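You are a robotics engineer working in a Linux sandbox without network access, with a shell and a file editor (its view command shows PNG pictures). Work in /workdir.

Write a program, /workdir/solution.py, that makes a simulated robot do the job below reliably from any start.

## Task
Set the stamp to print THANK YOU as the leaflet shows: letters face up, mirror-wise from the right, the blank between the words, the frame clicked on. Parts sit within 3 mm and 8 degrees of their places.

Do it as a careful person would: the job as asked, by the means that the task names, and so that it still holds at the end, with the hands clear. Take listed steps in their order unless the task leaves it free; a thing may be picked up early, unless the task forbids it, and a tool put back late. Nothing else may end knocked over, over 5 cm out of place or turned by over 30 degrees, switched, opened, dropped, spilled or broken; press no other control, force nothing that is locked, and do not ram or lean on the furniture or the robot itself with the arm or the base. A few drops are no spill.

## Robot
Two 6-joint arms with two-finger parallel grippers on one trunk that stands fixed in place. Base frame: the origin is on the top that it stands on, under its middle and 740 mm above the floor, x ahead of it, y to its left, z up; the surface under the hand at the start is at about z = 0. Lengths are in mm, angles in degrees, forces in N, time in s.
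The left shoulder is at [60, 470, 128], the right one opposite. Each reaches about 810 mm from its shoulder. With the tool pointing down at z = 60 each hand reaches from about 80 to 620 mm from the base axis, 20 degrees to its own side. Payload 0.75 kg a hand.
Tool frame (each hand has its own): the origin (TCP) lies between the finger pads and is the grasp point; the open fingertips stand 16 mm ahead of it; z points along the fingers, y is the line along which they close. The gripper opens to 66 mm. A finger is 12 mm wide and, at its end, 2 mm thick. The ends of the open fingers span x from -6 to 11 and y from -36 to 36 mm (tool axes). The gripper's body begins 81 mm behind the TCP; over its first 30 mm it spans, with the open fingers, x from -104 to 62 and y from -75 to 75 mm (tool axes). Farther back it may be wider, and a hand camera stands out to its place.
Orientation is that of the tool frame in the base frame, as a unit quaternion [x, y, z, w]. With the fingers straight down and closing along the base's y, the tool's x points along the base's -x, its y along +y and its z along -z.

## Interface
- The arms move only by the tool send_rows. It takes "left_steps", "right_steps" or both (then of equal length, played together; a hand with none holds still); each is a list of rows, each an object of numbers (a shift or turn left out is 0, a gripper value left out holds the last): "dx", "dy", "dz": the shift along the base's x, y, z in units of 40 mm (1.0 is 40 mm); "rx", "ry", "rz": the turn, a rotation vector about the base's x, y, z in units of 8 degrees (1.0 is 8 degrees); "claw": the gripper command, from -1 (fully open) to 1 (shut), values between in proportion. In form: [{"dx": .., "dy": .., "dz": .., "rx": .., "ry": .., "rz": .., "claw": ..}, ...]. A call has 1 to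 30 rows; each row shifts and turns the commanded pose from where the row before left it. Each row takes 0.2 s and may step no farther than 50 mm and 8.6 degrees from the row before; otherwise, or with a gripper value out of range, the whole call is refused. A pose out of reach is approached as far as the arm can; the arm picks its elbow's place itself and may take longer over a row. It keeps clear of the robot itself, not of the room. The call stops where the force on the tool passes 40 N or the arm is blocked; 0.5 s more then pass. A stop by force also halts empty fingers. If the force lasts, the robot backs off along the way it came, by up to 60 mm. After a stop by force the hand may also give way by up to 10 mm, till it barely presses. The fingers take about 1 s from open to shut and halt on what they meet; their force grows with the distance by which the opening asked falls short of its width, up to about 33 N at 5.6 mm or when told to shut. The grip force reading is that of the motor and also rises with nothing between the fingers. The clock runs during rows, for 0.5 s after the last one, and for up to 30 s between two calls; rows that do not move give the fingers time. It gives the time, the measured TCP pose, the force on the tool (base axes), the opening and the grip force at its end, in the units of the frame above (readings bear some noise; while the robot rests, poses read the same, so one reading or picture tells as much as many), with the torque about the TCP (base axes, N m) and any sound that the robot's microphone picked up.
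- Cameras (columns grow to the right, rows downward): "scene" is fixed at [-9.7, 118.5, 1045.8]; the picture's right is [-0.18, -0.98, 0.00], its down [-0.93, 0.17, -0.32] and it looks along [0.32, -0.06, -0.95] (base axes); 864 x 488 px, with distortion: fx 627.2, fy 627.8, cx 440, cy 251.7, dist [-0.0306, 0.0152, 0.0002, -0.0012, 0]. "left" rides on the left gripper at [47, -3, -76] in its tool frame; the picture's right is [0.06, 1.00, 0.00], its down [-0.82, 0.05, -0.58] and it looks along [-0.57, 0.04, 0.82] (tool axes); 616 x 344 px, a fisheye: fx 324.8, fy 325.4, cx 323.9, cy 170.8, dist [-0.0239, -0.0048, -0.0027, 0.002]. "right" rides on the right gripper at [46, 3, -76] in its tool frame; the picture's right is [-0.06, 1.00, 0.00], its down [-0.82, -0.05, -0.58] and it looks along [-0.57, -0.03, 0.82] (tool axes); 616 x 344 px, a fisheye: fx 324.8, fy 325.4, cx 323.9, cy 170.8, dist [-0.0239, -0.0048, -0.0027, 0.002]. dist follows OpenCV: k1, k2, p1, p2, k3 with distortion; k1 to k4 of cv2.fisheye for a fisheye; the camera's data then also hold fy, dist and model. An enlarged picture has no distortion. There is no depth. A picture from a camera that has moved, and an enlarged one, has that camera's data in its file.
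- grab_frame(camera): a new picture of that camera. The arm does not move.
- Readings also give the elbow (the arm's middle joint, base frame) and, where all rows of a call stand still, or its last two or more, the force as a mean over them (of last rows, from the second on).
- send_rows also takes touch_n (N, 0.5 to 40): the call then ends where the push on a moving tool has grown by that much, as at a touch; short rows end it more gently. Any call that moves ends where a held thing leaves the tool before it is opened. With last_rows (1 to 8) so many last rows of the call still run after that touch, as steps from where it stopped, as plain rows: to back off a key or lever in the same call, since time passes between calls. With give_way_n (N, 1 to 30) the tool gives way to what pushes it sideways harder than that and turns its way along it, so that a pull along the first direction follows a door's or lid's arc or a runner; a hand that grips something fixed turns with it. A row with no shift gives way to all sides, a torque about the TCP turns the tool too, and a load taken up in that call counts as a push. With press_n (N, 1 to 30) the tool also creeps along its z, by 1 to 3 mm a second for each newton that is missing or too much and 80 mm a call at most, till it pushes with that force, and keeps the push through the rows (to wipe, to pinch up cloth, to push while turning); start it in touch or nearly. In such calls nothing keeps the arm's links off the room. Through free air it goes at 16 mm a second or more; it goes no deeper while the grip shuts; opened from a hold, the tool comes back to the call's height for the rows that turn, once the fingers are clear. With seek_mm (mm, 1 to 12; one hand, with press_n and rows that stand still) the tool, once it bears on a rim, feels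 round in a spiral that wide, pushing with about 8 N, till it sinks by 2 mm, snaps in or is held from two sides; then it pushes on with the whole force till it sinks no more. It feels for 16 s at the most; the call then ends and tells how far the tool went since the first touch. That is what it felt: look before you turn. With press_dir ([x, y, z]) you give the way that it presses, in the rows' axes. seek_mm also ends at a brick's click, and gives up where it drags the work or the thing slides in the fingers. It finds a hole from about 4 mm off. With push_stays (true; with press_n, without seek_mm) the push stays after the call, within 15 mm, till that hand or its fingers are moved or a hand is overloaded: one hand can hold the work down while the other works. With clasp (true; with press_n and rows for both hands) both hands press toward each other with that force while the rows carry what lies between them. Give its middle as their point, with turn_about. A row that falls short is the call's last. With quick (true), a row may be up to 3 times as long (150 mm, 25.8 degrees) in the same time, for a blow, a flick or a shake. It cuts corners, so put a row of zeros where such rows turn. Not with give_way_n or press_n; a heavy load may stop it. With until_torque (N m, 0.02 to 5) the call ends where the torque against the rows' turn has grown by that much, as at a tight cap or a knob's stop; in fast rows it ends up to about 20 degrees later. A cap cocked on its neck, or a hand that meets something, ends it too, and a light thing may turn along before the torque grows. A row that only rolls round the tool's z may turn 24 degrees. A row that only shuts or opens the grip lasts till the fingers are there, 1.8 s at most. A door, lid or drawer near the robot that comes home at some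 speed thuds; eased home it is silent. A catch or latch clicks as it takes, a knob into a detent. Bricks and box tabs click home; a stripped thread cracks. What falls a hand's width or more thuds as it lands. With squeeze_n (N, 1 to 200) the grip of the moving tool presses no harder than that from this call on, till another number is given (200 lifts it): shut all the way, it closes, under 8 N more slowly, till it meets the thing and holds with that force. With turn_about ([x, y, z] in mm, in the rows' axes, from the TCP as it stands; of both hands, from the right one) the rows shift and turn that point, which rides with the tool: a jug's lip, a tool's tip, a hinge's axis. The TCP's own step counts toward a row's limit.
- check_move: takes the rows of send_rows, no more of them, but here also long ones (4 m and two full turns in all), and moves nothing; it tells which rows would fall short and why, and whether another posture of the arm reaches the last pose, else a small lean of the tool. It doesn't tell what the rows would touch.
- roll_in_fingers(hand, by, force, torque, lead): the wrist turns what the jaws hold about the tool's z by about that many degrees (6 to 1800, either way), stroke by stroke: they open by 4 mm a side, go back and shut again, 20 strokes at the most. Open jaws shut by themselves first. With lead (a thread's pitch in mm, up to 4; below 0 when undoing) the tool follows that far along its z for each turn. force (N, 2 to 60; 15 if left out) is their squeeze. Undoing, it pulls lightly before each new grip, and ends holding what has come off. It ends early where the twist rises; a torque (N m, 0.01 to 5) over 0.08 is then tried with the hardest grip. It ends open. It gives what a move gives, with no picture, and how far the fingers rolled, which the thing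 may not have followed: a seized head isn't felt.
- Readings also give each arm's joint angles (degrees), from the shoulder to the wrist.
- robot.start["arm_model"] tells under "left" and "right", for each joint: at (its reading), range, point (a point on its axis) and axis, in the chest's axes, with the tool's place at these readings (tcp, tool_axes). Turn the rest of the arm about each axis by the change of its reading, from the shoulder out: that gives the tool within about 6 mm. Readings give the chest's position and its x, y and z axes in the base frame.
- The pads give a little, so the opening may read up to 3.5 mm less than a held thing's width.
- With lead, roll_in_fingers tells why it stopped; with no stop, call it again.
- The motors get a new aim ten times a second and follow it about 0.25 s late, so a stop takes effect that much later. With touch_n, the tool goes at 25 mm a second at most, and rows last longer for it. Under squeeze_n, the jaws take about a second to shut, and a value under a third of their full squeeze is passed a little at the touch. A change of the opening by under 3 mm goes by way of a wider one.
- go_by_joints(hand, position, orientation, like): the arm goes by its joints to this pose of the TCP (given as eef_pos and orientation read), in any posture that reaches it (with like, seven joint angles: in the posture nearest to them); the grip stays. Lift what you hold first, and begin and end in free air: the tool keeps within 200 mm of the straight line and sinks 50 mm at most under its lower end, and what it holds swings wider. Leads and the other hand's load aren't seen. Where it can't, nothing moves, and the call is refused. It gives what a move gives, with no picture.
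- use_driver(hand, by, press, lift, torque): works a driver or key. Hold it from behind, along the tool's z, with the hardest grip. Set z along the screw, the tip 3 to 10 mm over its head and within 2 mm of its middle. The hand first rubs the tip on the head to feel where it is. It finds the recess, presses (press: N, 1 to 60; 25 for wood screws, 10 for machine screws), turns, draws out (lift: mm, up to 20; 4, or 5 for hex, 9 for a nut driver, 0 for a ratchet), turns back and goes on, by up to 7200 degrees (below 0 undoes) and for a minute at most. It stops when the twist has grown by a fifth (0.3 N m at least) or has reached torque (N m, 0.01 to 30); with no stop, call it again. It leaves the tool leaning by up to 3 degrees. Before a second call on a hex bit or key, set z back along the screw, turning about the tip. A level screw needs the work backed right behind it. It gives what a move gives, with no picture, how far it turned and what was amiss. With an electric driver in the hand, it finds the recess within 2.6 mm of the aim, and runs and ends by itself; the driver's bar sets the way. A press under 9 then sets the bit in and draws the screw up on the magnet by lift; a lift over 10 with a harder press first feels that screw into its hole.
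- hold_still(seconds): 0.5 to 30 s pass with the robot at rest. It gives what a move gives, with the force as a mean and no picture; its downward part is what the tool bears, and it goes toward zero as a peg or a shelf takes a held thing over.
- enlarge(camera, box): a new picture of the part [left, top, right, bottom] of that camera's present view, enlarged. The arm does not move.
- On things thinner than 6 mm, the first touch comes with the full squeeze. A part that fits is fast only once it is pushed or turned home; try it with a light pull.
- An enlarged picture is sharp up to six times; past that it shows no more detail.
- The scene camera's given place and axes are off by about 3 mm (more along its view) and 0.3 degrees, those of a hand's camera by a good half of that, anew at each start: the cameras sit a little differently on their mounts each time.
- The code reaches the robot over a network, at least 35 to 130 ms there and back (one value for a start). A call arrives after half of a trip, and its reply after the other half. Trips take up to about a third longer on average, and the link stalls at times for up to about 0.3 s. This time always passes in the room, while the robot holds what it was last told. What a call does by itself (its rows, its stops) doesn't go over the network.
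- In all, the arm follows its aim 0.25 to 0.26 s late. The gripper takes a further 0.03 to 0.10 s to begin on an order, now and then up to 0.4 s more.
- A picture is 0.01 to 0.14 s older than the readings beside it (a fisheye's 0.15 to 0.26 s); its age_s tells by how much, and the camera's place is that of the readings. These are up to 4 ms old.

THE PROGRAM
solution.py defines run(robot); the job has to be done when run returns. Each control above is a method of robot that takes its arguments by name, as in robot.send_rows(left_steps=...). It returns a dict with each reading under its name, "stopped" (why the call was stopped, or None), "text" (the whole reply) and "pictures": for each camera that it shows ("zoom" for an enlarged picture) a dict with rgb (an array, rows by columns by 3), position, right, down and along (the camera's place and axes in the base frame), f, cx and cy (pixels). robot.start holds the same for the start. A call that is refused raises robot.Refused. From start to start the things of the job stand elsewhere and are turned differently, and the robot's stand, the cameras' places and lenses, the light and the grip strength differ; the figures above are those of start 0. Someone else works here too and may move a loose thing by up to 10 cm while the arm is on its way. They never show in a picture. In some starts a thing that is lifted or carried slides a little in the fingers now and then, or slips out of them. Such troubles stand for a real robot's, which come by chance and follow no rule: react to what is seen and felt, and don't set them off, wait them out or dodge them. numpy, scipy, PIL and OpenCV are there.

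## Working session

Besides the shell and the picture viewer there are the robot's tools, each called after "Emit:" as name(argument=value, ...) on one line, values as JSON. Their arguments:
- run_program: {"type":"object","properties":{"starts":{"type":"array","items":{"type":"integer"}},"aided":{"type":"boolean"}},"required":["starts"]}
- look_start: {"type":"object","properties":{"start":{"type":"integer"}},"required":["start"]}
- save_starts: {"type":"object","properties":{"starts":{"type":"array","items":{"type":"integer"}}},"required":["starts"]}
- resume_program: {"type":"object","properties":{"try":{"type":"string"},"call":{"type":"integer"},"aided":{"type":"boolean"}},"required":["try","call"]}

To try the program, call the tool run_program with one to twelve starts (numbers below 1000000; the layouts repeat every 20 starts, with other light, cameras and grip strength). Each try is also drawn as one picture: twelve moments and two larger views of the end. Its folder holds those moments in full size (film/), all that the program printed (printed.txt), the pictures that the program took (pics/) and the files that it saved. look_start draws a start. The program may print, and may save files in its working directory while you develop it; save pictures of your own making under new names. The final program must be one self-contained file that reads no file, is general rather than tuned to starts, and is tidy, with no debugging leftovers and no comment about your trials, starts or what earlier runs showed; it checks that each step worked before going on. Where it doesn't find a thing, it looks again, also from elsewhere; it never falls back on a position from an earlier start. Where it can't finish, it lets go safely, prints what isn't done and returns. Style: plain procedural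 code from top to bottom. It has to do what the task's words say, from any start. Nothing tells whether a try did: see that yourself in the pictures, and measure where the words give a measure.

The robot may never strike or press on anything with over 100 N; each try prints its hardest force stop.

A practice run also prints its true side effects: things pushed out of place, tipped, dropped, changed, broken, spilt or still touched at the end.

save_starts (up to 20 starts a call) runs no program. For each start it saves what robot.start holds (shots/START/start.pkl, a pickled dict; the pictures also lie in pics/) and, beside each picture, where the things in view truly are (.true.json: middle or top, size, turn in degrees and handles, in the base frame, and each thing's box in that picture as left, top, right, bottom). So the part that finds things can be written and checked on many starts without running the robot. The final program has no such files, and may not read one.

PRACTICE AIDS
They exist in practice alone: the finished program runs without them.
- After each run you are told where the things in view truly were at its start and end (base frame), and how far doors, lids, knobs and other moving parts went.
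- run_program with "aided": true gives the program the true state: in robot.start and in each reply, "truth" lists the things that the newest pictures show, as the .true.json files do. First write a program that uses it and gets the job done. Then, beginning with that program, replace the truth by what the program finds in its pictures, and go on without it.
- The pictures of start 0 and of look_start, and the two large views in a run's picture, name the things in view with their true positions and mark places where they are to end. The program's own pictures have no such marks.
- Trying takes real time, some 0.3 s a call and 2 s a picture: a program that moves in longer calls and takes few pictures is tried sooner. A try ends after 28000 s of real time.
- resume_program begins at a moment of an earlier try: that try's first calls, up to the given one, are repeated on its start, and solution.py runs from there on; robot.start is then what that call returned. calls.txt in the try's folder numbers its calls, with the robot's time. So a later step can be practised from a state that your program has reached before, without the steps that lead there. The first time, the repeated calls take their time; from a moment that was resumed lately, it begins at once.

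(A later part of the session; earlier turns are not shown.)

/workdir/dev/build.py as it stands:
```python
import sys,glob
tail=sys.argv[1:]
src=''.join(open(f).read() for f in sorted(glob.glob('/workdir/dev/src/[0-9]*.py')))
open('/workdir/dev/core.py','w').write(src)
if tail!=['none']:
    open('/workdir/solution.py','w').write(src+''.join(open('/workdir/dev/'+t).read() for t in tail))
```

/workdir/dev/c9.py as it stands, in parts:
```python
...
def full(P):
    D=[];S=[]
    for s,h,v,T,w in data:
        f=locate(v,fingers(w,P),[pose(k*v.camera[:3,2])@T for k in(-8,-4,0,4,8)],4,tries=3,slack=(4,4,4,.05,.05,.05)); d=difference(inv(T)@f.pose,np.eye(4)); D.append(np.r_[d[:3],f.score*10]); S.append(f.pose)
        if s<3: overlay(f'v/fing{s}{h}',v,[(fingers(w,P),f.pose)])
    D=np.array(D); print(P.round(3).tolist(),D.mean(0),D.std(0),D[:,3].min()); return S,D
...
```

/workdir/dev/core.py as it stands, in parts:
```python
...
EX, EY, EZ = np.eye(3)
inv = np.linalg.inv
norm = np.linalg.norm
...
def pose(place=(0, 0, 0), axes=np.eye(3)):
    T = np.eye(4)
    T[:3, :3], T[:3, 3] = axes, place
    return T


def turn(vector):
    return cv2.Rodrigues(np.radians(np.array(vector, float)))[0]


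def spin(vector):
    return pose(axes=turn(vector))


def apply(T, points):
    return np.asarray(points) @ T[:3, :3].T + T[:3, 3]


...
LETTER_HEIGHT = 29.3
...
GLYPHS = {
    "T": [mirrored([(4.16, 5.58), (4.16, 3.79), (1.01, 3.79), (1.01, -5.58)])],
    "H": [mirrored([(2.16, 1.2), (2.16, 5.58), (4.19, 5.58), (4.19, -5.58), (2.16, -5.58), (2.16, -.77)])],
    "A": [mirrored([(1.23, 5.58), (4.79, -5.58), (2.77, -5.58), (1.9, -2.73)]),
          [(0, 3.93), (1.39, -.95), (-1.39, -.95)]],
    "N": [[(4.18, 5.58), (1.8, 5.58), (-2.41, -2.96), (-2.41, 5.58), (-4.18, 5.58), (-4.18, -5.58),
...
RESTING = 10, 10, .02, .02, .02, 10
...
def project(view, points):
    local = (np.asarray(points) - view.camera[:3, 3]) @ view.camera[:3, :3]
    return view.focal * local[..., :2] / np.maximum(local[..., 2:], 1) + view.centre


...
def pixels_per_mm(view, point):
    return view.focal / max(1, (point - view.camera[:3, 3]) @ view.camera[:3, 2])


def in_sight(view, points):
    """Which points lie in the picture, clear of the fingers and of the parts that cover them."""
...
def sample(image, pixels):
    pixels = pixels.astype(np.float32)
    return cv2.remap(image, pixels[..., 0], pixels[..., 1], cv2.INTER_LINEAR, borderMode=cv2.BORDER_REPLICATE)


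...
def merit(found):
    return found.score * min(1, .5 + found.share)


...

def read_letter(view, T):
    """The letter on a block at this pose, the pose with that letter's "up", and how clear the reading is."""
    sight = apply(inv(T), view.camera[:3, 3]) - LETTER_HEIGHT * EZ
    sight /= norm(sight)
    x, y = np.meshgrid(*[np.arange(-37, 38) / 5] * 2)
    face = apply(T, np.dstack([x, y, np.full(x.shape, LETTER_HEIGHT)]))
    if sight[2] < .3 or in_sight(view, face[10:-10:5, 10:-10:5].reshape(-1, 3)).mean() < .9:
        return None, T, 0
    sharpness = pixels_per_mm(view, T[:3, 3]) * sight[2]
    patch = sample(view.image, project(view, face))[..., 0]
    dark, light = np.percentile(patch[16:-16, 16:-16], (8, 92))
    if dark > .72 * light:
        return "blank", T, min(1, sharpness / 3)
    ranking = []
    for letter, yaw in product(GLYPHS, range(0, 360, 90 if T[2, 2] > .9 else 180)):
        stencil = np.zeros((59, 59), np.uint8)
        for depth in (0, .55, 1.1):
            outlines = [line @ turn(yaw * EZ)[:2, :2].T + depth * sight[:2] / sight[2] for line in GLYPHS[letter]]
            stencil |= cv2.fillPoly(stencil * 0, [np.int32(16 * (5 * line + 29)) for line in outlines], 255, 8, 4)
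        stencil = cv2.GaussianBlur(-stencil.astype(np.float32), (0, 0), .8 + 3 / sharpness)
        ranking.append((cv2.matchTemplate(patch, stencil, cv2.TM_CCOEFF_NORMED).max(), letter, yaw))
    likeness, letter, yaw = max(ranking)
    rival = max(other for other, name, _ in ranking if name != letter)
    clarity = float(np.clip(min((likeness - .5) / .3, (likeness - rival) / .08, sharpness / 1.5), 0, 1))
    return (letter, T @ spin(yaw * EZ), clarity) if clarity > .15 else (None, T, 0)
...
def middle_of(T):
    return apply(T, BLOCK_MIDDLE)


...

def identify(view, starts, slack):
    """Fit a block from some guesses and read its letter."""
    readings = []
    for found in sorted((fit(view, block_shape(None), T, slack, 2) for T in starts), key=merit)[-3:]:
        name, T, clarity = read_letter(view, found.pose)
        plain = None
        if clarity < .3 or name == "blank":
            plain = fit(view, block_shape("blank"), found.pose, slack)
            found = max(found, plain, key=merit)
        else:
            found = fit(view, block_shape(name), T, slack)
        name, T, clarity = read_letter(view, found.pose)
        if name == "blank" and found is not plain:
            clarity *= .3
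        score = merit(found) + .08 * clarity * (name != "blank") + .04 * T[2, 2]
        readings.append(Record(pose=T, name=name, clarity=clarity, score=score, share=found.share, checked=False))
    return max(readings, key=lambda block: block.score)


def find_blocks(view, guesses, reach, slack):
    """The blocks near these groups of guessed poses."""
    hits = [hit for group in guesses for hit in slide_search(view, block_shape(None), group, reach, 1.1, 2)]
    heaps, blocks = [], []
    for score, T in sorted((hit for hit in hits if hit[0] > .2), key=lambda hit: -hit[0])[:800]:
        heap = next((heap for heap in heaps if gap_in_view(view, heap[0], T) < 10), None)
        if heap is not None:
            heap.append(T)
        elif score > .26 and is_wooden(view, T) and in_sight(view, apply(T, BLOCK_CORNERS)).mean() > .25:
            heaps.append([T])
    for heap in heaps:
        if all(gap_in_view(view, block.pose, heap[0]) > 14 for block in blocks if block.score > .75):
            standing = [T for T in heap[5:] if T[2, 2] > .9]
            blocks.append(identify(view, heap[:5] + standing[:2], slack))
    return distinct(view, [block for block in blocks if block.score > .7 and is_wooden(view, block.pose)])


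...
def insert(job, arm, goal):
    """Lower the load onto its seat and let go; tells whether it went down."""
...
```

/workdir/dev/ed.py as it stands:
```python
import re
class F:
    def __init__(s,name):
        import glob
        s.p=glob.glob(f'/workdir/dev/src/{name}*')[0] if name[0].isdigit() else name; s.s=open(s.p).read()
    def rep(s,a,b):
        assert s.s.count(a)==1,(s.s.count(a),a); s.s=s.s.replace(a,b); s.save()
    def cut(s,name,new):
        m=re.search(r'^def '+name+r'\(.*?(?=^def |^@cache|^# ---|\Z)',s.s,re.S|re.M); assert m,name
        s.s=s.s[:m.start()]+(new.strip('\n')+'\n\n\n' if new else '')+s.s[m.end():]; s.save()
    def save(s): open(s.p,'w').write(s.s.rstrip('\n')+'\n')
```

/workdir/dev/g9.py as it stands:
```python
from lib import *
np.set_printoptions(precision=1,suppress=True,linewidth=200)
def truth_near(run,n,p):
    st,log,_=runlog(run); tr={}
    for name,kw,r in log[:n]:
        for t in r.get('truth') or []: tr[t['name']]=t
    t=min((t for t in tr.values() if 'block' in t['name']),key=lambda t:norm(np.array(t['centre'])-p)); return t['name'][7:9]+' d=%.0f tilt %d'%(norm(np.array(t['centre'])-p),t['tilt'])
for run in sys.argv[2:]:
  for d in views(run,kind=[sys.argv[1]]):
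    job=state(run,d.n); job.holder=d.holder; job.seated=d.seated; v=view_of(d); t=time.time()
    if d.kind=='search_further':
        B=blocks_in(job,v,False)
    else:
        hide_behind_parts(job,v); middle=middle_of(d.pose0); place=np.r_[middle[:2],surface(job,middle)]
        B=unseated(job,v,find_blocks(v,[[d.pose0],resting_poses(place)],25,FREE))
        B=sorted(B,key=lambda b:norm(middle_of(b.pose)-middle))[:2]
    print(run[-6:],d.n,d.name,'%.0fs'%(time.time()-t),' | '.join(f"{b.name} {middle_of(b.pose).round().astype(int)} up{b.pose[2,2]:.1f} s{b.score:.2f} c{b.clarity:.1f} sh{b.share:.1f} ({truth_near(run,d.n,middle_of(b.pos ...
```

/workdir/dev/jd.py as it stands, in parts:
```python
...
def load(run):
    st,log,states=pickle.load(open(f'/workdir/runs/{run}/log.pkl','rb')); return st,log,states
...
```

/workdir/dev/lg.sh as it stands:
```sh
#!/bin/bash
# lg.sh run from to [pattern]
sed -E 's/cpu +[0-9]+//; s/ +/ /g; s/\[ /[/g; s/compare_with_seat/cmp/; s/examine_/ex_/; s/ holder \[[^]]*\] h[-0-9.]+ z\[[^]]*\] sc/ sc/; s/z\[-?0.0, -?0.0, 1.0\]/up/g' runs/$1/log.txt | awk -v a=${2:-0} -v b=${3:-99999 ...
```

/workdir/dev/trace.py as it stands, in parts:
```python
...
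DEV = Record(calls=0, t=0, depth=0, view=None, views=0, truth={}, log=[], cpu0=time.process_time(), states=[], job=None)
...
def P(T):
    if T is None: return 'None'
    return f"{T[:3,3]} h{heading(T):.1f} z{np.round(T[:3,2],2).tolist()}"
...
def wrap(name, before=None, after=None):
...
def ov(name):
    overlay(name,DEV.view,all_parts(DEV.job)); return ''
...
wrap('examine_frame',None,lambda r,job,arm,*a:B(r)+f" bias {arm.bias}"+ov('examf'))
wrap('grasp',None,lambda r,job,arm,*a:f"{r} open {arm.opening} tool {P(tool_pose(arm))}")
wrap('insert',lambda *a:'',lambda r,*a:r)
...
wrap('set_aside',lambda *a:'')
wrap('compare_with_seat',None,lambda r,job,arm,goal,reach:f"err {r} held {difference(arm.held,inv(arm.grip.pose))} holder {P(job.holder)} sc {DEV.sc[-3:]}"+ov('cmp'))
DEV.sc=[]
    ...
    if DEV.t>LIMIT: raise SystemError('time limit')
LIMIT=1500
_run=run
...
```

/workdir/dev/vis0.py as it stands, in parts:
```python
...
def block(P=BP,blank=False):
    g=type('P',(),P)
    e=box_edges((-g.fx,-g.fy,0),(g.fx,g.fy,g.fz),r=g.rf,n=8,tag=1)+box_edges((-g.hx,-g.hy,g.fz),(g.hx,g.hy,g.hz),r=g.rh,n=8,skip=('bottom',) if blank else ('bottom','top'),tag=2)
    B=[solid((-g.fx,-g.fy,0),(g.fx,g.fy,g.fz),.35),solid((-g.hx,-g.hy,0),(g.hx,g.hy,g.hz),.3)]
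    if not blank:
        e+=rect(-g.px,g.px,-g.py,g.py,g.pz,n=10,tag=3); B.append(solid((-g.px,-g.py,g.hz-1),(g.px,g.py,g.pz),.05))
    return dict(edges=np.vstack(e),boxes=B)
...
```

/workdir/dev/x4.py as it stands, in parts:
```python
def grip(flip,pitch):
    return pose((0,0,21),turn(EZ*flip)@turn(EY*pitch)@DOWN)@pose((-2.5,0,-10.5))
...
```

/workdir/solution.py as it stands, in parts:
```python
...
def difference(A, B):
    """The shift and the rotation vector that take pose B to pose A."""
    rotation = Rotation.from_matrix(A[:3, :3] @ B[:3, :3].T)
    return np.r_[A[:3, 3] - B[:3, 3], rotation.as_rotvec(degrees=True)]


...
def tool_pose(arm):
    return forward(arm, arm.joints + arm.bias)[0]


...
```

```bash
cd /workdir/dev; export OMP_NUM_THREADS=1 OPENBLAS_NUM_THREADS=1; python - <<'EOF'
import sys; sys.path.insert(0,'.')
from ed import F
f=F('30')
f.cut('read_letter','''
def read_letter(view, T):
    """The letter on a block at this pose, the pose with that letter's "up", and how clear the reading is."""
    sight = apply(inv(T), view.camera[:3, 3]) - LETTER_HEIGHT * EZ
    sight /= norm(sight)
    x, y = np.meshgrid(*[np.arange(-37, 38) / 5] * 2)
    face = apply(T, np.dstack([x, y, np.full(x.shape, LETTER_HEIGHT)]))
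    if sight[2] < .25 or in_sight(view, face[10:-10:5, 10:-10:5].reshape(-1, 3)).mean() < .9:
        return None, T, 0
    sharpness = pixels_per_mm(view, T[:3, 3]) * sight[2]
    patch = sample(view.image, project(view, face))[..., 0]
    dark, light = np.percentile(patch[16:-16, 16:-16], (8, 92))
    if dark > .72 * light:
        return "blank", T, min(1, sharpness / 3)
    patch = np.minimum(patch, np.percentile(patch[16:-16, 16:-16], 65) if sharpness > 2.5 else 255).astype(np.float32)
    ranking = []
    for letter, yaw in product(GLYPHS, range(0, 360, 90 if T[2, 2] > .9 else 180)):
        stencil = cv2.GaussianBlur(stencil_of(letter, yaw), (0, 0), .8 + 3 / sharpness)
        ranking.append((cv2.matchTemplate(patch, stencil, cv2.TM_CCOEFF_NORMED).max(), letter, yaw))
    likeness, letter, yaw = max(ranking)
    rival = max(other for other, name, _ in ranking if name != letter)
    clarity = float(np.clip(min((likeness - .5) / .3, (likeness - rival) / .08, sharpness / 1.5), 0, 1))
    return (letter, T @ spin(yaw * EZ), clarity) if clarity > .15 else (None, T, 0)
''')
f.rep('''def read_letter(''','''@cache
def stencil_of(letter, yaw):
    """The letter, dark on light, at five pixels a mm."""
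    outlines = [np.int32(16 * (20 * (line @ turn(yaw * EZ)[:2, :2].T) + 117.5)) for line in GLYPHS[letter]]
    fine = cv2.fillPoly(np.ones((236, 236), np.float32), outlines, 0, 8, 4)
    return cv2.resize(fine, (59, 59), interpolation=cv2.INTER_AREA)


def read_letter(''')
f=F('50')
f.cut('identify','''
def polish(view, part, T, slack):
    """Fit a block; where its height is free, from several depths along the line of sight."""
    sight = middle_of(T) - view.camera[:3, 3]
    starts = [pose(share * sight) @ T for share in ((0,) if slack is RESTING else (0, -.05, .05))]
    return max((fit(view, part, start, slack) for start in starts), key=merit)


def identify(view, starts, slack):
    """Fit a block from some guesses and read its letter."""
    readings = []
    for found in sorted((fit(view, block_shape(None), T, slack, 2) for T in starts), key=merit)[-3:]:
        name, T, clarity = read_letter(view, found.pose)
        plain = None
        if clarity < .3 or name == "blank":
            plain = polish(view, block_shape("blank"), found.pose, slack)
            found = max(polish(view, block_shape(None), found.pose, slack), plain, key=merit)
            name, T, clarity = read_letter(view, found.pose)
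        if clarity >= .3 and name != "blank":
            found = polish(view, block_shape(name), T, slack)
            name, T, clarity = read_letter(view, found.pose)
        if name == "blank" and found is not plain:
            clarity *= .3
        score = merit(found) + .12 * clarity * (name != "blank") + .04 * T[2, 2]
        readings.append(Record(pose=T, name=name, clarity=clarity, score=score, share=found.share, checked=False))
    return max(readings, key=lambda block: block.score)
''')
f.rep("if block.score > .7 and is_wooden","if block.score > .68 and is_wooden")
EOF
python build.py none; python g9.py examine_block 010_start0 010_start6 | cut -c1-170 > /tmp/a.txt & python g9.py examine_block 010_start1 010_start3| cut -c1-170 >/tmp/b.txt; wait;  cat /tmp/a.txt /tmp/b.txt | grep -v -E "s(0.8[5-9]|0.9|1.[01])[0-9]* c1.0 sh[01].[0-9] \([a-z]+ +d=[0-9] tilt [0-9]+\)$" | grep -v 'None .s $'; (python i3.py 1 3 7 11 > /tmp/a.txt &  python i3.py 14 18 010_start0 010_start6; wait; cat /tmp/a.txt) 2>&1 | grep MISS
```

```text
start0 205 None 1s None [484 -86   4] up-0.0 s0.80 c0.0 sh1.0 (y  d=4 tilt 90)
start0 224 None 1s None [486 -86   7] up0.0 s0.82 c0.0 sh1.0 (y  d=4 tilt 90)
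start0 231 None 1s None [482 -85   5] up0.0 s0.83 c0.0 sh1.0 (y  d=3 tilt 90)
start0 238 None 1s None [482 -88   4] up0.0 s0.82 c0.0 sh1.0 (y  d=3 tilt 90)
start0 245 None 1s None [481 -88   4] up0.0 s0.82 c0.0 sh1.0 (y  d=3 tilt 90)
start6 158 L 1s L [384 -87  39] up1.0 s0.78 c0.2 sh1.0 (h  d=86 tilt 0)
start1 138 Y 1s Y [ 270 -115   20] up1.0 s1.09 c1.0 sh1.0 (y  d=12 tilt 0)
start3 78 None 1s H [193 -54   9] up0.0 s0.90 c0.9 sh1.0 (h  d=2 tilt 90)
start3 91 blank 0s blank [376 243  20] up1.0 s0.78 c1.0 sh1.0 (pa d=4 tilt 0)
start3 108 None 1s None [184 -55   4] up0.0 s0.80 c0.0 sh1.0 (h  d=8 tilt 90)
start3 122 H 0s H [191 -57   5] up0.0 s0.91 c0.9 sh1.0 (h  d=3 tilt 90)
     ['H:None c0.0 d2 t90', 'blank:blank c0.6 d2 t0'] MISSING [] 42s
     ['FALSE None [265. 241.  19.] s0.69 c0.0', 'blank:blank c0.6 d2 t0', 'A:None c0.0 d1 t90'] MISSING [] 43s
     ['Y:None c0.0 d0 t90', 'blank:blank c0.7 d1 t0'] MISSING [] 43s
     [] MISSING ['blank spa', 'letter s '] 52s
     ['blank:blank c0.7 d2 t0'] MISSING [] 48s
     ['T:K c0.2 d2 t0', 'blank:blank c0.2 d4 t0', 'O:O c0.5 d5 t100', 'L:L c0.3 d2 t0', 'K:K c0.4 d1 t0', 'E:E c0.3 d2 t0', 'A:A c0.3 d2 t0', 'U:U c0.5 d2 t0', 'N:N c0.5 d1 t0'] MISSING [] 53s
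     ['U:None c0.0 d0 t100', 'blank:None c0.0 d1 t102'] MISSING [] 47s
     ['O:None c0.0 d1 t90', 'blank:None c0.0 d2 t90'] MISSING [] 42s
```

```bash
cd /workdir; python - <<'EOF'
import sys; sys.path.insert(0,'dev')
from ed import F
f=F('dev/trace.py')
f.rep('''wrap('compare_with_seat',None,lambda r,job,arm,goal,reach:f"err {r} held {difference(arm.held,inv(arm.grip.pose))} holder {P(job.holder)} sc {DEV.sc[-3:]}"+ov('cmp'))''',
'''wrap('compare_with_seat',None,lambda r,job,arm,goal,wide:f"{'W' if wide else ''}{'' if r else 'UNSEEN'} err {difference(inv(job.holder)@arm.load.pose,goal)} held {difference(arm.held,inv(arm.grip.pose))} holder {P(job.holder)} sc {DEV.sc[-3:]}"+ov('cmp'))
wrap('approach',None,lambda r,job,arm,goal,*a,**k:f"{difference(tool_pose(arm),goal)[:3]}")
wrap('survey_again',lambda *a:'')''')
f.rep('''f"{r} open {arm.opening} tool {P(tool_pose(arm))}")''','''f"{r} open {arm.opening} held {difference(arm.held,inv(arm.grip.pose)) if r else ''}")''')
f.rep('LIMIT=1500','LIMIT=900')
EOF
python dev/build.py trace.py; python -m pyflakes solution.py 2>/dev/null | head; python -c "import solution"
```

```text
(no output)
```

Emit:
run_program(starts=[21,26,23,20,27,25], aided=true)

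```text
start 21: the program ran to its end; ended at 992 s after 232 calls; force stops 0; side effects: none; picture: runs/012_start21/film.png
truly, at the start (base frame, mm): letter holder middle [192.0, 35.0, 23.0], turned 21.0 degrees; letter t block middle [159.0, -288.0, 15.0], turned -122.0 degrees; letter h block middle [299.0, 152.0, 24.0], turned -168.0 degrees; letter a block middle [149.0, -73.0, 15.0], turned 24.0 degrees; letter n block middle [374.0, 156.0, 24.0], turned 142.0 degrees; letter k block middle [429.0, -238.0, 24.0], turned 175.0 degrees; blank spacer block middle [228.0, 226.0, 22.0], turned 43.0 degrees; letter y block middle [281.0, -117.0, 24.0], turned 171.0 degrees; letter o block middle [234.0, -185.0, 24.0], turned -62.0 degrees; letter u block middle [417.0, 241.0, 24.0], turned -129.0 degrees; retaining frame middle [385.0, -25.0, 20.0], turned -90.0 degrees; letter s block middle [275.0, 235.0, 24.0], turned -99.0 degrees; stamp project board middle [340.0, -25.0, 9.0], turned -90.0 degrees; letter l block middle [340.0, -235.0, 24.0], turned 94.0 degrees; letter e block middle [275.0, -285.0, 24.0], turned -84.0 degrees; stamp leaflet middle [601.0, 71.0, 133.0], turned -92.0 degrees
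truly, at the end (base frame, mm): letter holder middle [192.0, 35.0, 23.0], turned 21.0 degrees; letter t block middle [159.0, -288.0, 15.0], turned -122.0 degrees; letter h block middle [299.0, 152.0, 24.0], turned -168.0 degrees; letter a block middle [149.0, -73.0, 15.0], turned 24.0 degrees; letter n block middle [374.0, 156.0, 24.0], turned 142.0 degrees; letter k block middle [429.0, -238.0, 24.0], turned 175.0 degrees; blank spacer block middle [228.0, 226.0, 22.0], turned 43.0 degrees; letter y block middle [281.0, -117.0, 24.0], turned 171.0 degrees; letter o block middle [234.0, -185.0, 24.0], turned -62.0 degrees; letter u block middle [417.0, 241.0, 24.0], turned -129.0 degrees; retaining frame middle [385.0, -25.0, 20.0], turned -90.0 degrees; teal t-shirt middle [359.0, -528.0, 36.0], its own corners (two of the hem, then the upper outer ends) [[355.0, -449.0, 5.0], [363.0, -521.0, 5.0], [261.0, -577.0, 5.0], [436.0, -473.0, 5.0]], the middle of its top edge [336.0, -612.0, 9.0], 20% lying open; shirt basket middle [350.0, -525.0, 25.0], turned -180.0 degrees; letter e block middle [275.0, -285.0, 24.0], turned -84.0 degrees; letter s block middle [275.0, 235.0, 24.0], turned -99.0 degrees; letter l block middle [340.0, -235.0, 24.0], turned 94.0 degrees
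Looking again: stopped in row 11 (right hand): the arm was blocked (upper arm on something outside); the commanded pose is now the measured one
Looking again: stopped in row 11 (right hand): the arm was blocked (upper arm on something outside); the commanded pose is now the measured one
Looking again: stopped in row 11 (right hand): the arm was blocked (upper arm on something outside); the commanded pose is now the measured one
Looking again: stopped in row 11 (right hand): the arm was blocked (upper arm on something outside); the commanded pose is now the measured one
Looking again: stopped in row 11 (right hand): the arm was blocked (upper arm on something outside); the commanded pose is now the measured one
Traceback (most recent call last):
  File "solution.py", line 1877, in run
    try: _run(Recorder(robot))
         ~~~~^^^^^^^^^^^^^^^^^
  File "solution.py", line 1765, in run
    next_step(job)
    ~~~~~~~~~^^^^^
  File "solution.py", line 1873, in next_step
    if DEV.t>LIMIT: raise SystemError('time limit')
                    ^^^^^^^^^^^^^^^^^^^^^^^^^^^^^^^
SystemError: time limit

time 991.8 calls 232 cpu 791

start 26: the program ran to its end; ended at 905 s after 388 calls; force stops 0; side effects: none; picture: runs/012_start26/film.png
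truly, at the start (base frame, mm): letter holder middle [282.0, -25.0, 25.0], turned -90.0 degrees; letter t block middle [161.0, -58.0, 15.0], turned -11.0 degrees; letter h block middle [123.0, 84.0, 15.0], turned 177.0 degrees; letter a block middle [452.0, -189.0, 24.0], turned -117.0 degrees; letter n block middle [450.0, 97.0, 24.0], turned -163.0 degrees; letter k block middle [339.0, -196.0, 24.0], turned 110.0 degrees; blank spacer block middle [370.0, 306.0, 13.0], turned -90.0 degrees; letter y block middle [151.0, -5.0, 15.0], turned -156.0 degrees; letter o block middle [317.0, -305.0, 24.0], turned -29.0 degrees; letter u block middle [111.0, -9.0, 15.0], turned -147.0 degrees; retaining frame middle [385.0, -25.0, 20.0], turned -90.0 degrees; letter s block middle [275.0, 235.0, 24.0], turned -99.0 degrees; stamp project board middle [340.0, -25.0, 9.0], turned -90.0 degrees; letter l block middle [340.0, -235.0, 24.0], turned 94.0 degrees; letter e block middle [275.0, -285.0, 24.0], turned -84.0 degrees; stamp leaflet middle [590.0, 82.0, 133.0], turned -93.0 degrees
truly, at the end (base frame, mm): letter holder middle [281.0, -25.0, 25.0], turned -90.0 degrees; letter t block middle [289.0, -100.0, 38.0], turned -90.0 degrees; letter h block middle [289.0, -81.0, 38.0], turned -91.0 degrees; letter a block middle [289.0, -62.0, 38.0], turned -90.0 degrees; letter n block middle [290.0, -44.0, 38.0], turned 90.0 degrees; letter k block middle [289.0, -25.0, 38.0], turned -90.0 degrees; blank spacer block middle [359.0, 307.0, 13.0], turned -88.0 degrees; letter y block middle [151.0, -5.0, 15.0], turned -156.0 degrees; letter o block middle [317.0, -305.0, 24.0], turned -29.0 degrees; letter u block middle [111.0, -9.0, 15.0], turned -147.0 degrees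; retaining frame middle [385.0, -25.0, 20.0], turned -90.0 degrees; letter s block middle [275.0, 235.0, 24.0], turned -99.0 degrees; teal t-shirt middle [360.0, -528.0, 36.0], its own corners (two of the hem, then the upper outer ends) [[355.0, -449.0, 5.0], [363.0, -521.0, 5.0], [261.0, -577.0, 5.0], [436.0, -473.0, 5.0]], the middle of its top edge [336.0, -612.0, 9.0], 20% lying open; shirt basket middle [350.0, -525.0, 25.0], turned -180.0 degrees; letter e block middle [275.0, -285.0, 24.0], turned -84.0 degrees; stamp leaflet middle [590.0, 82.0, 133.0], turned -93.0 degrees
Traceback (most recent call last):
  File "solution.py", line 1877, in run
    try: _run(Recorder(robot))
         ~~~~^^^^^^^^^^^^^^^^^
  File "solution.py", line 1765, in run
    next_step(job)
    ~~~~~~~~~^^^^^
  File "solution.py", line 1873, in next_step
    if DEV.t>LIMIT: raise SystemError('time limit')
                    ^^^^^^^^^^^^^^^^^^^^^^^^^^^^^^^
SystemError: time limit

time 904.9 calls 388 cpu 225

start 23: the program ran to its end; ended at 912 s after 454 calls; force stops 0; side effects: none; picture: runs/012_start23/film.png
truly, at the start (base frame, mm): letter holder middle [243.0, 44.0, 25.0], turned 170.0 degrees; letter t block middle [383.0, -297.0, 24.0], turned -45.0 degrees; letter h block middle [192.0, -54.0, 7.0], turned 52.0 degrees; letter a block middle [379.0, -227.0, 24.0], turned -177.0 degrees; letter n block middle [412.0, 94.0, 24.0], turned 43.0 degrees; letter k block middle [453.0, -3.0, 24.0], turned -52.0 degrees; blank spacer block middle [376.0, 239.0, 22.0], turned -118.0 degrees; letter y block middle [168.0, 170.0, 15.0], turned -128.0 degrees; letter o block middle [183.0, -218.0, 10.0], turned -93.0 degrees; letter u block middle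 [228.0, -136.0, 24.0], turned -125.0 degrees; retaining frame middle [389.0, -36.0, 20.0], turned -90.0 degrees; letter s block middle [277.0, 223.0, 24.0], turned -99.0 degrees; stamp project board middle [344.0, -37.0, 9.0], turned -90.0 degrees; letter l block middle [345.0, -247.0, 24.0], turned 94.0 degrees; stamp leaflet middle [587.0, -19.0, 133.0], turned -92.0 degrees; letter e block middle [281.0, -297.0, 24.0], turned -84.0 degrees
truly, at the end (base frame, mm): letter holder middle [242.0, 44.0, 25.0], turned 170.0 degrees; letter t block middle [167.0, 48.0, 38.0], turned 170.0 degrees; letter h block middle [185.0, 45.0, 38.0], turned -10.0 degrees; letter a block middle [204.0, 42.0, 38.0], turned 170.0 degrees; letter n block middle [222.0, 39.0, 38.0], turned 170.0 degrees; letter k block middle [241.0, 36.0, 38.0], turned 170.0 degrees; blank spacer block middle [259.0, 33.0, 36.0], turned 170.0 degrees; letter y block middle [277.0, 29.0, 38.0], turned 170.0 degrees; letter o block middle [296.0, 26.0, 38.0], turned 171.0 degrees; letter u block middle [314.0, 23.0, 38.0], turned 170.0 degrees; retaining frame middle [241.0, 36.0, 39.0], turned 170.0 degrees; teal t-shirt middle [360.0, -528.0, 36.0], its own corners (two of the hem, then the upper outer ends) [[355.0, -449.0, 5.0], [363.0, -521.0, 5.0], [261.0, -577.0, 5.0], [436.0, -473.0, 5.0]], the middle of its top edge [336.0, -612.0, 9.0], 20% lying open; shirt basket middle [350.0, -525.0, 25.0], turned -180.0 degrees; letter e block middle [281.0, -297.0, 24.0], turned -84.0 degrees; letter l block middle [345.0, -247.0, 24.0], turned 94.0 degrees; letter s block middle [277.0, 223.0, 24.0], turned -99.0 degrees
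Looking again: stopped in row 7 (right hand): the arm was blocked (upper arm on something outside); the commanded pose is now the measured one
Looking again: the holder is not where it was
Looking again: stopped in row 7 (right hand): the arm was blocked (upper arm on something outside); the commanded pose is now the measured one
Traceback (most recent call last):
  File "solution.py", line 1877, in run
    try: _run(Recorder(robot))
         ~~~~^^^^^^^^^^^^^^^^^
  File "solution.py", line 1765, in run
    next_step(job)
    ~~~~~~~~~^^^^^
  File "solution.py", line 1873, in next_step
    if DEV.t>LIMIT: raise SystemError('time limit')
                    ^^^^^^^^^^^^^^^^^^^^^^^^^^^^^^^
SystemError: time limit

time 911.8 calls 454 cpu 306

start 20: the program ran to its end; ended at 915 s after 408 calls; force stops 0; side effects: none; picture: runs/012_start20/film.png
truly, at the start (base frame, mm): letter holder middle [239.0, -110.0, 25.0], turned -7.0 degrees; letter t block middle [463.0, -369.0, 15.0], turned -177.0 degrees; letter h block middle [312.0, 344.0, 15.0], turned 133.0 degrees; letter a block middle [433.0, -15.0, 24.0], turned -4.0 degrees; letter n block middle [317.0, 85.0, 24.0], turned -31.0 degrees; letter k block middle [356.0, -318.0, 24.0], turned -60.0 degrees; blank spacer block middle [280.0, 16.0, 22.0], turned -100.0 degrees; letter y block middle [482.0, -88.0, 7.0], turned 157.0 degrees; letter o block middle [459.0, 20.0, 24.0], turned 100.0 degrees; letter u block middle [237.0, 192.0, 24.0], turned -34.0 degrees; retaining frame middle [385.0, -25.0, 20.0], turned -90.0 degrees; stamp project board middle [340.0, -25.0, 9.0], turned -90.0 degrees; letter s block middle [275.0, 235.0, 24.0], turned -99.0 degrees; letter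 l block middle [340.0, -235.0, 24.0], turned 94.0 degrees; letter e block middle [275.0, -285.0, 24.0], turned -84.0 degrees; stamp leaflet middle [618.0, -96.0, 133.0], turned -89.0 degrees
truly, at the end (base frame, mm): letter holder middle [239.0, -110.0, 25.0], turned -7.0 degrees; letter t block middle [315.0, -111.0, 38.0], turned -6.0 degrees; letter h block middle [296.0, -108.0, 38.0], turned -7.0 degrees; letter a block middle [277.0, -107.0, 38.0], turned -7.0 degrees; letter n block middle [259.0, -104.0, 38.0], turned 173.0 degrees; letter k block middle [240.0, -102.0, 38.0], turned -8.0 degrees; blank spacer block middle [280.0, 16.0, 22.0], turned -100.0 degrees; letter y block middle [482.0, -88.0, 7.0], turned 157.0 degrees; letter o block middle [459.0, 20.0, 24.0], turned 100.0 degrees; letter u block middle [237.0, 192.0, 24.0], turned -34.0 degrees; retaining frame middle [385.0, -25.0, 20.0], turned -90.0 degrees; stamp project board middle [340.0, -25.0, 9.0], turned -90.0 degrees; letter l block middle [340.0, -235.0, 24.0], turned 94.0 degrees; letter e block middle [275.0, -285.0, 24.0], turned -84.0 degrees; letter s block middle [275.0, 235.0, 24.0], turned -99.0 degrees; stamp leaflet middle [618.0, -96.0, 133.0], turned -89.0 degrees
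Traceback (most recent call last):
  File "solution.py", line 1877, in run
    try: _run(Recorder(robot))
         ~~~~^^^^^^^^^^^^^^^^^
  File "solution.py", line 1765, in run
    next_step(job)
    ~~~~~~~~~^^^^^
  File "solution.py", line 1873, in next_step
    if DEV.t>LIMIT: raise SystemError('time limit')
                    ^^^^^^^^^^^^^^^^^^^^^^^^^^^^^^^
SystemError: time limit

time 914.5 calls 408 cpu 176

start 27: the program ran to its end; ended at 794 s after 282 calls; force stops 0; side effects: none; picture: runs/012_start27/film.png
truly, at the start (base frame, mm): letter holder middle [194.0, -63.0, 23.0], turned -172.0 degrees; letter t block middle [414.0, -360.0, 15.0], turned -151.0 degrees; letter h block middle [232.0, 175.0, 24.0], turned -27.0 degrees; letter a block middle [301.0, -203.0, 24.0], turned -102.0 degrees; letter n block middle [379.0, 167.0, 24.0], turned 21.0 degrees; letter k block middle [454.0, -73.0, 24.0], turned 157.0 degrees; blank spacer block middle [415.0, 327.0, 10.0], turned 158.0 degrees; letter y block middle [192.0, 52.0, 15.0], turned 3.0 degrees; letter o block middle [430.0, -135.0, 24.0], turned -37.0 degrees; letter u block middle [179.0, 238.0, 10.0], turned 61.0 degrees; retaining frame middle [385.0, -25.0, 20.0], turned -90.0 degrees; letter s block middle [275.0, 235.0, 24.0], turned -99.0 degrees; stamp project board middle [340.0, -25.0, 9.0], turned -90.0 degrees; letter l block middle [340.0, -235.0, 24.0], turned 94.0 degrees; stamp leaflet middle [589.0, -77.0, 133.0], turned -88.0 degrees; letter e block middle [275.0, -285.0, 24.0], turned -84.0 degrees
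truly, at the end (base frame, mm): letter holder middle [194.0, -63.0, 23.0], turned -172.0 degrees; letter t block middle [120.0, -82.0, 31.0], turned -172.0 degrees; letter h block middle [138.0, -79.0, 32.0], turned -172.0 degrees; letter a block middle [157.0, -76.0, 33.0], turned -172.0 degrees; letter n block middle [175.0, -74.0, 35.0], turned 8.0 degrees; letter k block middle [194.0, -71.0, 36.0], turned -172.0 degrees; blank spacer block middle [182.0, 133.0, 10.0], turned 153.0 degrees; letter y block middle [192.0, 52.0, 15.0], turned 3.0 degrees; letter o block middle [430.0, -135.0, 24.0], turned -37.0 degrees; letter u block middle [179.0, 238.0, 10.0], turned 61.0 degrees; retaining frame middle [385.0, -25.0, 20.0], turned -90.0 degrees; teal t-shirt middle [360.0, -528.0, 36.0], its own corners (two of the hem, then the upper outer ends) [[355.0, -449.0, 5.0], [363.0, -521.0, 5.0], [261.0, -577.0, 5.0], [436.0, -473.0, 5.0]], the middle of its top edge [336.0, -612.0, 9.0], 20% lying open; shirt basket middle [350.0, -525.0, 25.0], turned -180.0 degrees; letter e block middle [275.0, -285.0, 24.0], turned -84.0 degrees; letter l block middle [340.0, -235.0, 24.0], turned 94.0 degrees; letter s block middle [275.0, 235.0, 24.0], turned -99.0 degrees
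Looking again: the blank is not where it was
Looking again: the blank is not where it was
Looking again: the block is not where it was
Looking again: there is no way to grip the block
Looking again: there is no way to grip the block
Looking again: there is no way to grip the block
Looking again: there is no way to grip the block
Not done: blank, Y, O, U, the frame
time 693.1 calls 282 cpu 449

start 25: the program ran to its end; ended at 969 s after 551 calls; force stops 0; side effects: none; picture: runs/012_start25/film.png
truly, at the start (base frame, mm): letter holder middle [221.0, -100.0, 25.0], turned -11.0 degrees; letter t block middle [326.0, -364.0, 15.0], turned 69.0 degrees; letter h block middle [381.0, 109.0, 24.0], turned 101.0 degrees; letter a block middle [424.0, -374.0, 15.0], turned 13.0 degrees; letter n block middle [295.0, 180.0, 24.0], turned 147.0 degrees; letter k block middle [221.0, -198.0, 24.0], turned 105.0 degrees; blank spacer block middle [149.0, -16.0, 13.0], turned -160.0 degrees; letter y block middle [451.0, 131.0, 24.0], turned 144.0 degrees; letter o block middle [226.0, 132.0, 24.0], turned -143.0 degrees; letter u block middle [251.0, 171.0, 24.0], turned -101.0 degrees; retaining frame middle [385.0, -25.0, 20.0], turned -90.0 degrees; letter s block middle [275.0, 235.0, 24.0], turned -99.0 degrees; stamp project board middle [340.0, -25.0, 9.0], turned -90.0 degrees; letter l block middle [340.0, -235.0, 24.0], turned 94.0 degrees; letter e block middle [275.0, -285.0, 24.0], turned -84.0 degrees; stamp leaflet middle [609.0, -114.0, 133.0], turned -94.0 degrees
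truly, at the end (base frame, mm): letter holder middle [220.0, -99.0, 25.0], turned -12.0 degrees; letter t block middle [295.0, -107.0, 38.0], turned -12.0 degrees; letter h block middle [276.0, -103.0, 38.0], turned -12.0 degrees; letter a block middle [258.0, -99.0, 38.0], turned -12.0 degrees; letter n block middle [240.0, -95.0, 38.0], turned -12.0 degrees; letter k block middle [221.0, -91.0, 38.0], turned -12.0 degrees; blank spacer block middle [203.0, -87.0, 36.0], turned -12.0 degrees; letter y block middle [185.0, -84.0, 38.0], turned -12.0 degrees; letter o block middle [429.0, 177.0, 24.0], turned -179.0 degrees; letter u block middle [251.0, 171.0, 24.0], turned -100.0 degrees; retaining frame middle [385.0, -25.0, 20.0], turned -90.0 degrees; letter s block middle [275.0, 235.0, 24.0], turned -99.0 degrees; stamp project board middle [340.0, -25.0, 9.0], turned -90.0 degrees; teal t-shirt middle [359.0, -528.0, 36.0], its own corners (two of the hem, then the upper outer ends) [[355.0, -449.0, 5.0], [363.0, -521.0, 5.0], [261.0, -577.0, 5.0], [436.0, -473.0, 5.0]], the middle of its top edge [336.0, -612.0, 9.0], 20% lying open; shirt basket middle [350.0, -525.0, 25.0], turned -180.0 degrees; letter e block middle [275.0, -285.0, 24.0], turned -84.0 degrees
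Looking again: the holder is not where it was
Looking again: the holder is not where it was
Looking again: the holder is not where it was
Looking again: the holder is not where it was
Looking again: the holder is not where it was
Traceback (most recent call last):
  File "solution.py", line 1877, in run
    try: _run(Recorder(robot))
         ~~~~^^^^^^^^^^^^^^^^^
  File "solution.py", line 1765, in run
    next_step(job)
    ~~~~~~~~~^^^^^
  File "solution.py", line 1873, in next_step
    if DEV.t>LIMIT: raise SystemError('time limit')
                    ^^^^^^^^^^^^^^^^^^^^^^^^^^^^^^^
SystemError: time limit

time 969.1 calls 551 cpu 293
```

```bash
cd /workdir; dev/lg.sh 012_start21 0 60 | head -24; python - <<'EOF'
import pickle,numpy as np
for run in ('012_start21','012_start23'):
  st,log,_=pickle.load(open(f'/workdir/runs/{run}/log.pkl','rb'))
  for n,(a,kw,r) in enumerate(log,1):
    if r.get('stopped'):
        print(run,n,r['right_eef_pos'],r['right_joint angles'],r['right_elbow'],r['right_wrist_force'],len(kw['right_steps'])); break
print(st['arm_model']['right']['range'])
EOF
```

```text
[6 4.0s ] survey 
[15 4.0s ] holder None
[15 4.0s ] frame frame [386.5 -28.7 23.7] h-90.9 z[-0.0, 0.01, 1.0] cl0.00 sc0.00
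[15 4.0s ] None [230.5 221.8 9. ] h43.6 up cl0.00 sc0.90
[15 4.0s ] search_further [array([100. , 341.7, 0. ])]
[15 4.0s ] survey_again 
[17 63.9s ] survey 
[25 63.9s ] holder None
[25 63.9s ] frame frame [386.5 -28.7 23.7] h-90.9 z[-0.0, 0.01, 1.0] cl0.00 sc0.00
[25 63.9s ] None [230.5 221.7 9. ] h43.5 up cl0.00 sc0.93
[27 115.2s ] = search_further 
[27 115.2s ] search_further [array([100. , 341.7, 0. ])]
[29 117.9s ] = search_further 
[29 117.9s ] search_further [array([460. , 341.7, 0. ])]
[31 131.2s ] = search_further 
[31 131.2s ] search_further [array([340. , 341.7, 0. ])]
[33 135.7s ] = search_further 
[33 135.7s ] search_further [array([220. , 341.7, 0. ])]
[35 142.6s ] = search_further 
[35 142.6s ] search_further [array([460. , -68.3, 0. ])]
[37 152.9s ] = search_further 
[37 152.9s ] search_further [array([460. , 68.3, 0. ])]
[39 159.9s ] = search_further 
[39 159.9s ] search_further [array([100., 205., 0.])]
012_start21 44 [145.5, -420.5, 214.4] [30.1, -51.6, 0.0, 131.4, 0.0, 99.7, -35.7] [-112.0, -568.9, 361.2] [-0.7, -1.7, -2.2] 13
012_start23 314 [173.1, -361.5, 204.0] [37.3, -39.7, 0.0, 128.6, 5.1, 90.7, 42.4] [-55.9, -558.0, 397.1] [0.3, 1.2, -0.9] 7
[[-175.0, 175.0], [-104.0, 70.0], [0.0, 0.0], [2.0, 178.0], [-175.0, 175.0], [-105.0, 126.0], [-175.0, 175.0]]
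```

View /workdir/runs/012_start21/film.png

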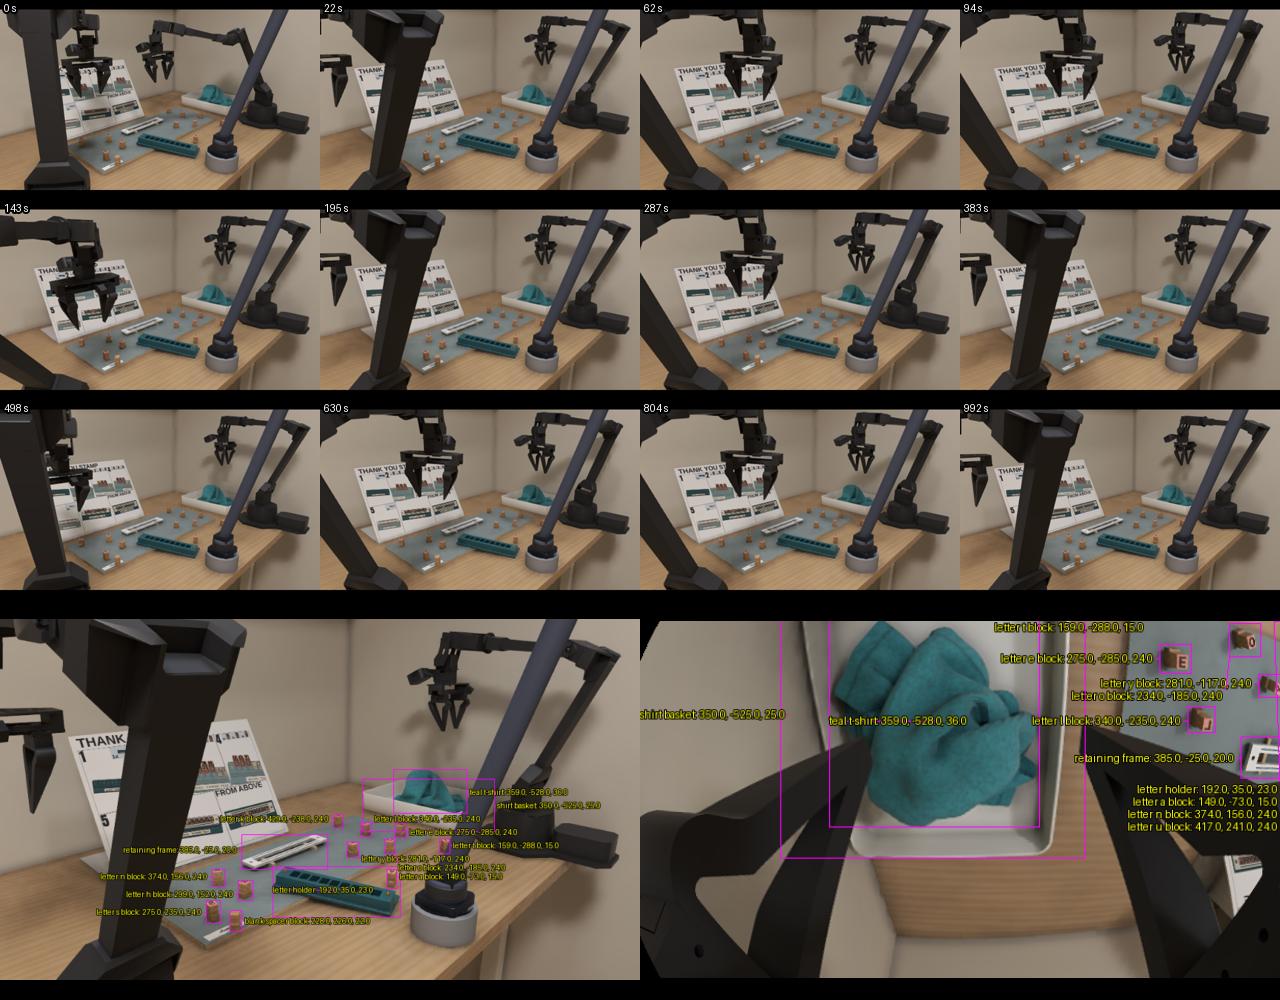

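```bash
cd /workdir; dev/lg.sh 012_start20 20 175 | cut -c1-170 | sed -n '1,22p;85,125p'; python - <<'EOF'
import pickle,numpy as np
st,log,_=pickle.load(open(f'/workdir/runs/012_start20/log.pkl','rb'))
for h in('left','right'): print(st['arm_model'][h]['axis'][:2],st['arm_model'][h]['point'][:4],st['arm_model'][h]['at'])
EOF
```

```text
[21 4.0s ] holder [241.7 -102.5 35.4] h-7.4 z[-0.01, 0.01, 1.0]
[21 4.0s ] frame frame [386.6 -26. 24.6] h-90.5 z[-0.0, 0.01, 1.0] cl0.00 sc0.00
[21 4.0s ] None [473.1 -98.7 7.2] h8.0 z[0.78, 0.63, 0.0] cl0.00 sc0.86
[21 4.0s ] calibrate_arm left
[23 59.5s ] = calibrate_arm bias [0.1 -0.6 0.9 -0.8 -0.6 -0.1] mount [47.4 -1.7 -77.2]
[23 59.5s ] calibrate_arm right
[27 67.7s ] = calibrate_arm bias [0.3 -0.6 -0.1 0.8 -0.4 0.5] mount [48. 2.3 -79.4]
[27 67.7s ] move_on T [464.3 -371.1 0. ] h-177.7 up cl1.00 sc0.98
[27 67.7s ] = plan_move right cost 11 seat True grip [-3. 0. 32.2] h-0.0 z[0.0, 0.0, -1.0] tool [467.3 -371. 32.2] h-177.7 z[0.0, 0.0, -1.0] -> [313.1 -111.5 56.3] h-7.4 
[28 72.5s ] = approach [-0.5 1.1 -0.2]
[29 72.5s ] = ex_block T [464.7 -368.3 0.1] h-177.2 up cl1.00 sc0.99 bias [-0.2 -1. 0.5 1. -0.7 -0.1]
[30 76.1s ] = approach [0.3 -1.4 -0.7]
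[33 79.8s ] = grasp False open 25.6 held 
[33 79.8s ] move_on T [464.7 -368.3 0.1] h-177.2 up cl1.00 sc0.99
[33 79.8s ] = plan_move right cost 24 seat True grip [5.1 0. 31.4] h180.0 z[-0.21, 0.0, -0.98] tool [459.7 -368.5 31.5] h2.8 z[0.21, 0.01, -0.98] -> [321.1 -112.6 55.6] h
[35 87.7s ] = approach [-0.1 -1.4 -0.2]
[36 87.7s ] = ex_block T [463.3 -369. -0.2] h-177.7 up cl1.00 sc1.06 bias [-0.2 -0.9 0.2 1. -0.7 0. ]
[37 91.1s ] = approach [1. 0.7 0.1]
[40 95.8s ] = grasp False open 25.6 held 
[40 95.8s ] move_on T [463.3 -369. -0.2] h-177.7 up cl1.00 sc1.06
[40 95.8s ] = plan_move right cost 33 seat True grip [-3. 0. 32.2] h-0.0 z[0.0, 0.0, -1.0] tool [466.4 -368.8 32. ] h-177.7 z[-0.0, -0.0, -1.0] -> [313.1 -111.5 56.3] h-7
[42 103.9s ] = approach [-0.8 0. 0.8]
[120 252.6s ] = approach [-1. -0.3 0.3]
[123 256.9s ] = grasp False open 25.6 held 
[123 256.9s ] move_on A [435.1 -17.4 8.4] h-4.0 z[-0.04, 0.0, 1.0] cl1.00 sc1.06
[123 256.9s ] = plan_move right cost 58 seat True grip [-3.2 0. 36.5] h180.0 z[0.41, 0.0, -0.91] tool [430.6 -17.2 44.7] h176.0 z[0.44, -0.03, -0.9] -> [275.6 -106.4 59.8
[125 264.8s ] = approach [-1.6 0.3 1.1]
[126 264.8s ] = ex_block A [436.6 -18.3 9.2] h-2.0 z[0.01, -0.0, 1.0] cl1.00 sc0.96 bias [-0.4 -0.7 0.2 2. -0.7 -0.4]
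[127 267.9s ] = approach [0.4 -2.9 -1.7]
[128 270.3s ] = approach [0.3 -0.3 -3.3]
[129 272.6s ] = approach [2.9 2.3 2.6]
[130 275.0s ] = approach [-1.1 -0.8 -2.1]
[133 279.6s ] = grasp False open 25.6 held 
[133 279.6s ] move_on A [436.6 -18.3 9.2] h-2.0 z[0.01, -0.0, 1.0] cl1.00 sc0.96
[133 279.6s ] = plan_move right cost 62 seat True grip [-5.1 0. 31.4] h-0.0 z[0.21, -0.0, -0.98] tool [431.8 -18.2 40.6] h-2.0 z[0.2, -0.01, -0.98] -> [273.7 -106.2 54.7]
[135 287.8s ] = approach [2. -0.2 -1.7]
[136 287.8s ] = ex_block A [434.3 -18.9 9.2] h-0.1 z[0.01, -0.0, 1.0] cl1.00 sc1.11 bias [-0.4 -0.7 0.2 1.7 -1. -0.4]
[137 291.0s ] = approach [-0.4 0.9 1.5]
[141 296.7s ] = grasp False open 25.6 held 
[141 296.7s ] move_on A [434.3 -18.9 9.2] h-0.1 z[0.01, -0.0, 1.0] cl1.00 sc1.11
[141 296.7s ] = plan_move right cost 57 seat False grip [-0. -1.5 31.7] h-90.0 z[0.0, 0.41, -0.91] tool [434.5 -20.5 40.9] h-90.3 z[-0.0, 0.41, -0.91] -> [147.2 -209.5 31
[142 306.8s ] = approach [-0. 0.6 0.5]
[143 306.8s ] = ex_block A [434.4 -16.1 9.3] h1.0 up cl1.00 sc1.03 bias [-0.4 -0.7 0.4 1.4 -0.9 -0.4]
[144 309.8s ] = approach [-2.8 0.3 -2.5]
[145 312.2s ] = approach [1.3 -1.4 -0.1]
[146 314.0s ] = grasp True open 13.2 held [-1.5 -0. 0.5 0.1 -0.2 0.1]
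[146 314.0s ] set_down [147.2 -208. 0. ] h0.0 up
[147 318.8s ] = approach [0. 3.3 2.5]
[149 320.7s ] = approach [1.9 0.6 2. ]
[151 323.6s ] move_on A [147.2 -208. 0. ] h0.0 up cl1.00 sc1.03
[151 323.6s ] = plan_move right cost 9 seat True grip [-3. 0. 32.2] h-0.0 z[0.0, 0.0, -1.0] tool [144.2 -208. 32.2] h-0.0 z[0.0, 0.0, -1.0] -> [275.8 -106.5 55.5] h-7.2 z
[152 328.6s ] = approach [1.8 -1.5 1.5]
[153 328.6s ] = ex_block A [146.9 -206.7 -1.6] h-0.6 up cl1.00 sc1.04 bias [-0.4 -0.7 0. 1.3 -0.6 -0.3]
[154 331.7s ] = approach [-1. 1. -0.7]
[157 335.6s ] = grasp False open 25.6 held 
[157 335.6s ] move_on A [146.9 -206.7 -1.6] h-0.6 up cl1.00 sc1.04
[157 335.6s ] = plan_move right cost 9 seat True grip [3. 0. 32.2] h180.0 z[0.0, 0.0, -1.0] tool [149.9 -206.6 30.6] h179.4 z[-0.0, -0.0, -1.0] -> [281.7 -107.2 55.6] h17
[159 343.4s ] = approach [0.1 0.8 -0.7]
[160 343.4s ] = ex_block A [148.7 -206. -1. ] h-0.8 up cl1.00 sc1.05 bias [-0.4 -0.8 -0. 1.5 -0.5 -0.3]
[161 347.2s ] = approach [1.9 -0.1 -0.3]
[164 351.1s ] = grasp False open 25.6 held 
[164 351.1s ] move_on A [148.7 -206. -1. ] h-0.8 up cl1.00 sc1.05
[164 351.1s ] = plan_move right cost 31 seat True grip [-3. 0. 32.2] h-0.0 z[0.0, 0.0, -1.0] tool [145.7 -205.8 31.2] h-0.8 z[0.0, -0.0, -1.0] -> [275.8 -106.5 55.5] h-7.
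[[0.0, 0.0, -1.0], [0.7757, 0.6311, 0.0]] [[60.0, 470.0, -48.0], [60.0, 470.0, 0.0], [60.0, 470.0, 0.0], [134.7, 378.1, 282.0]] [50.87, 11.55, 0.0, 70.75, 0.06, 98.91, 50.49]
[[0.0, 0.0, 1.0], [-0.8071, 0.5905, 0.0]] [[60.0, -470.0, -48.0], [60.0, -470.0, 0.0], [60.0, -470.0, 0.0], [168.9, -321.2, 244.0]] [53.81, 25.85, 0.0, 54.54, 0.05, 100.85, 53.36]
```

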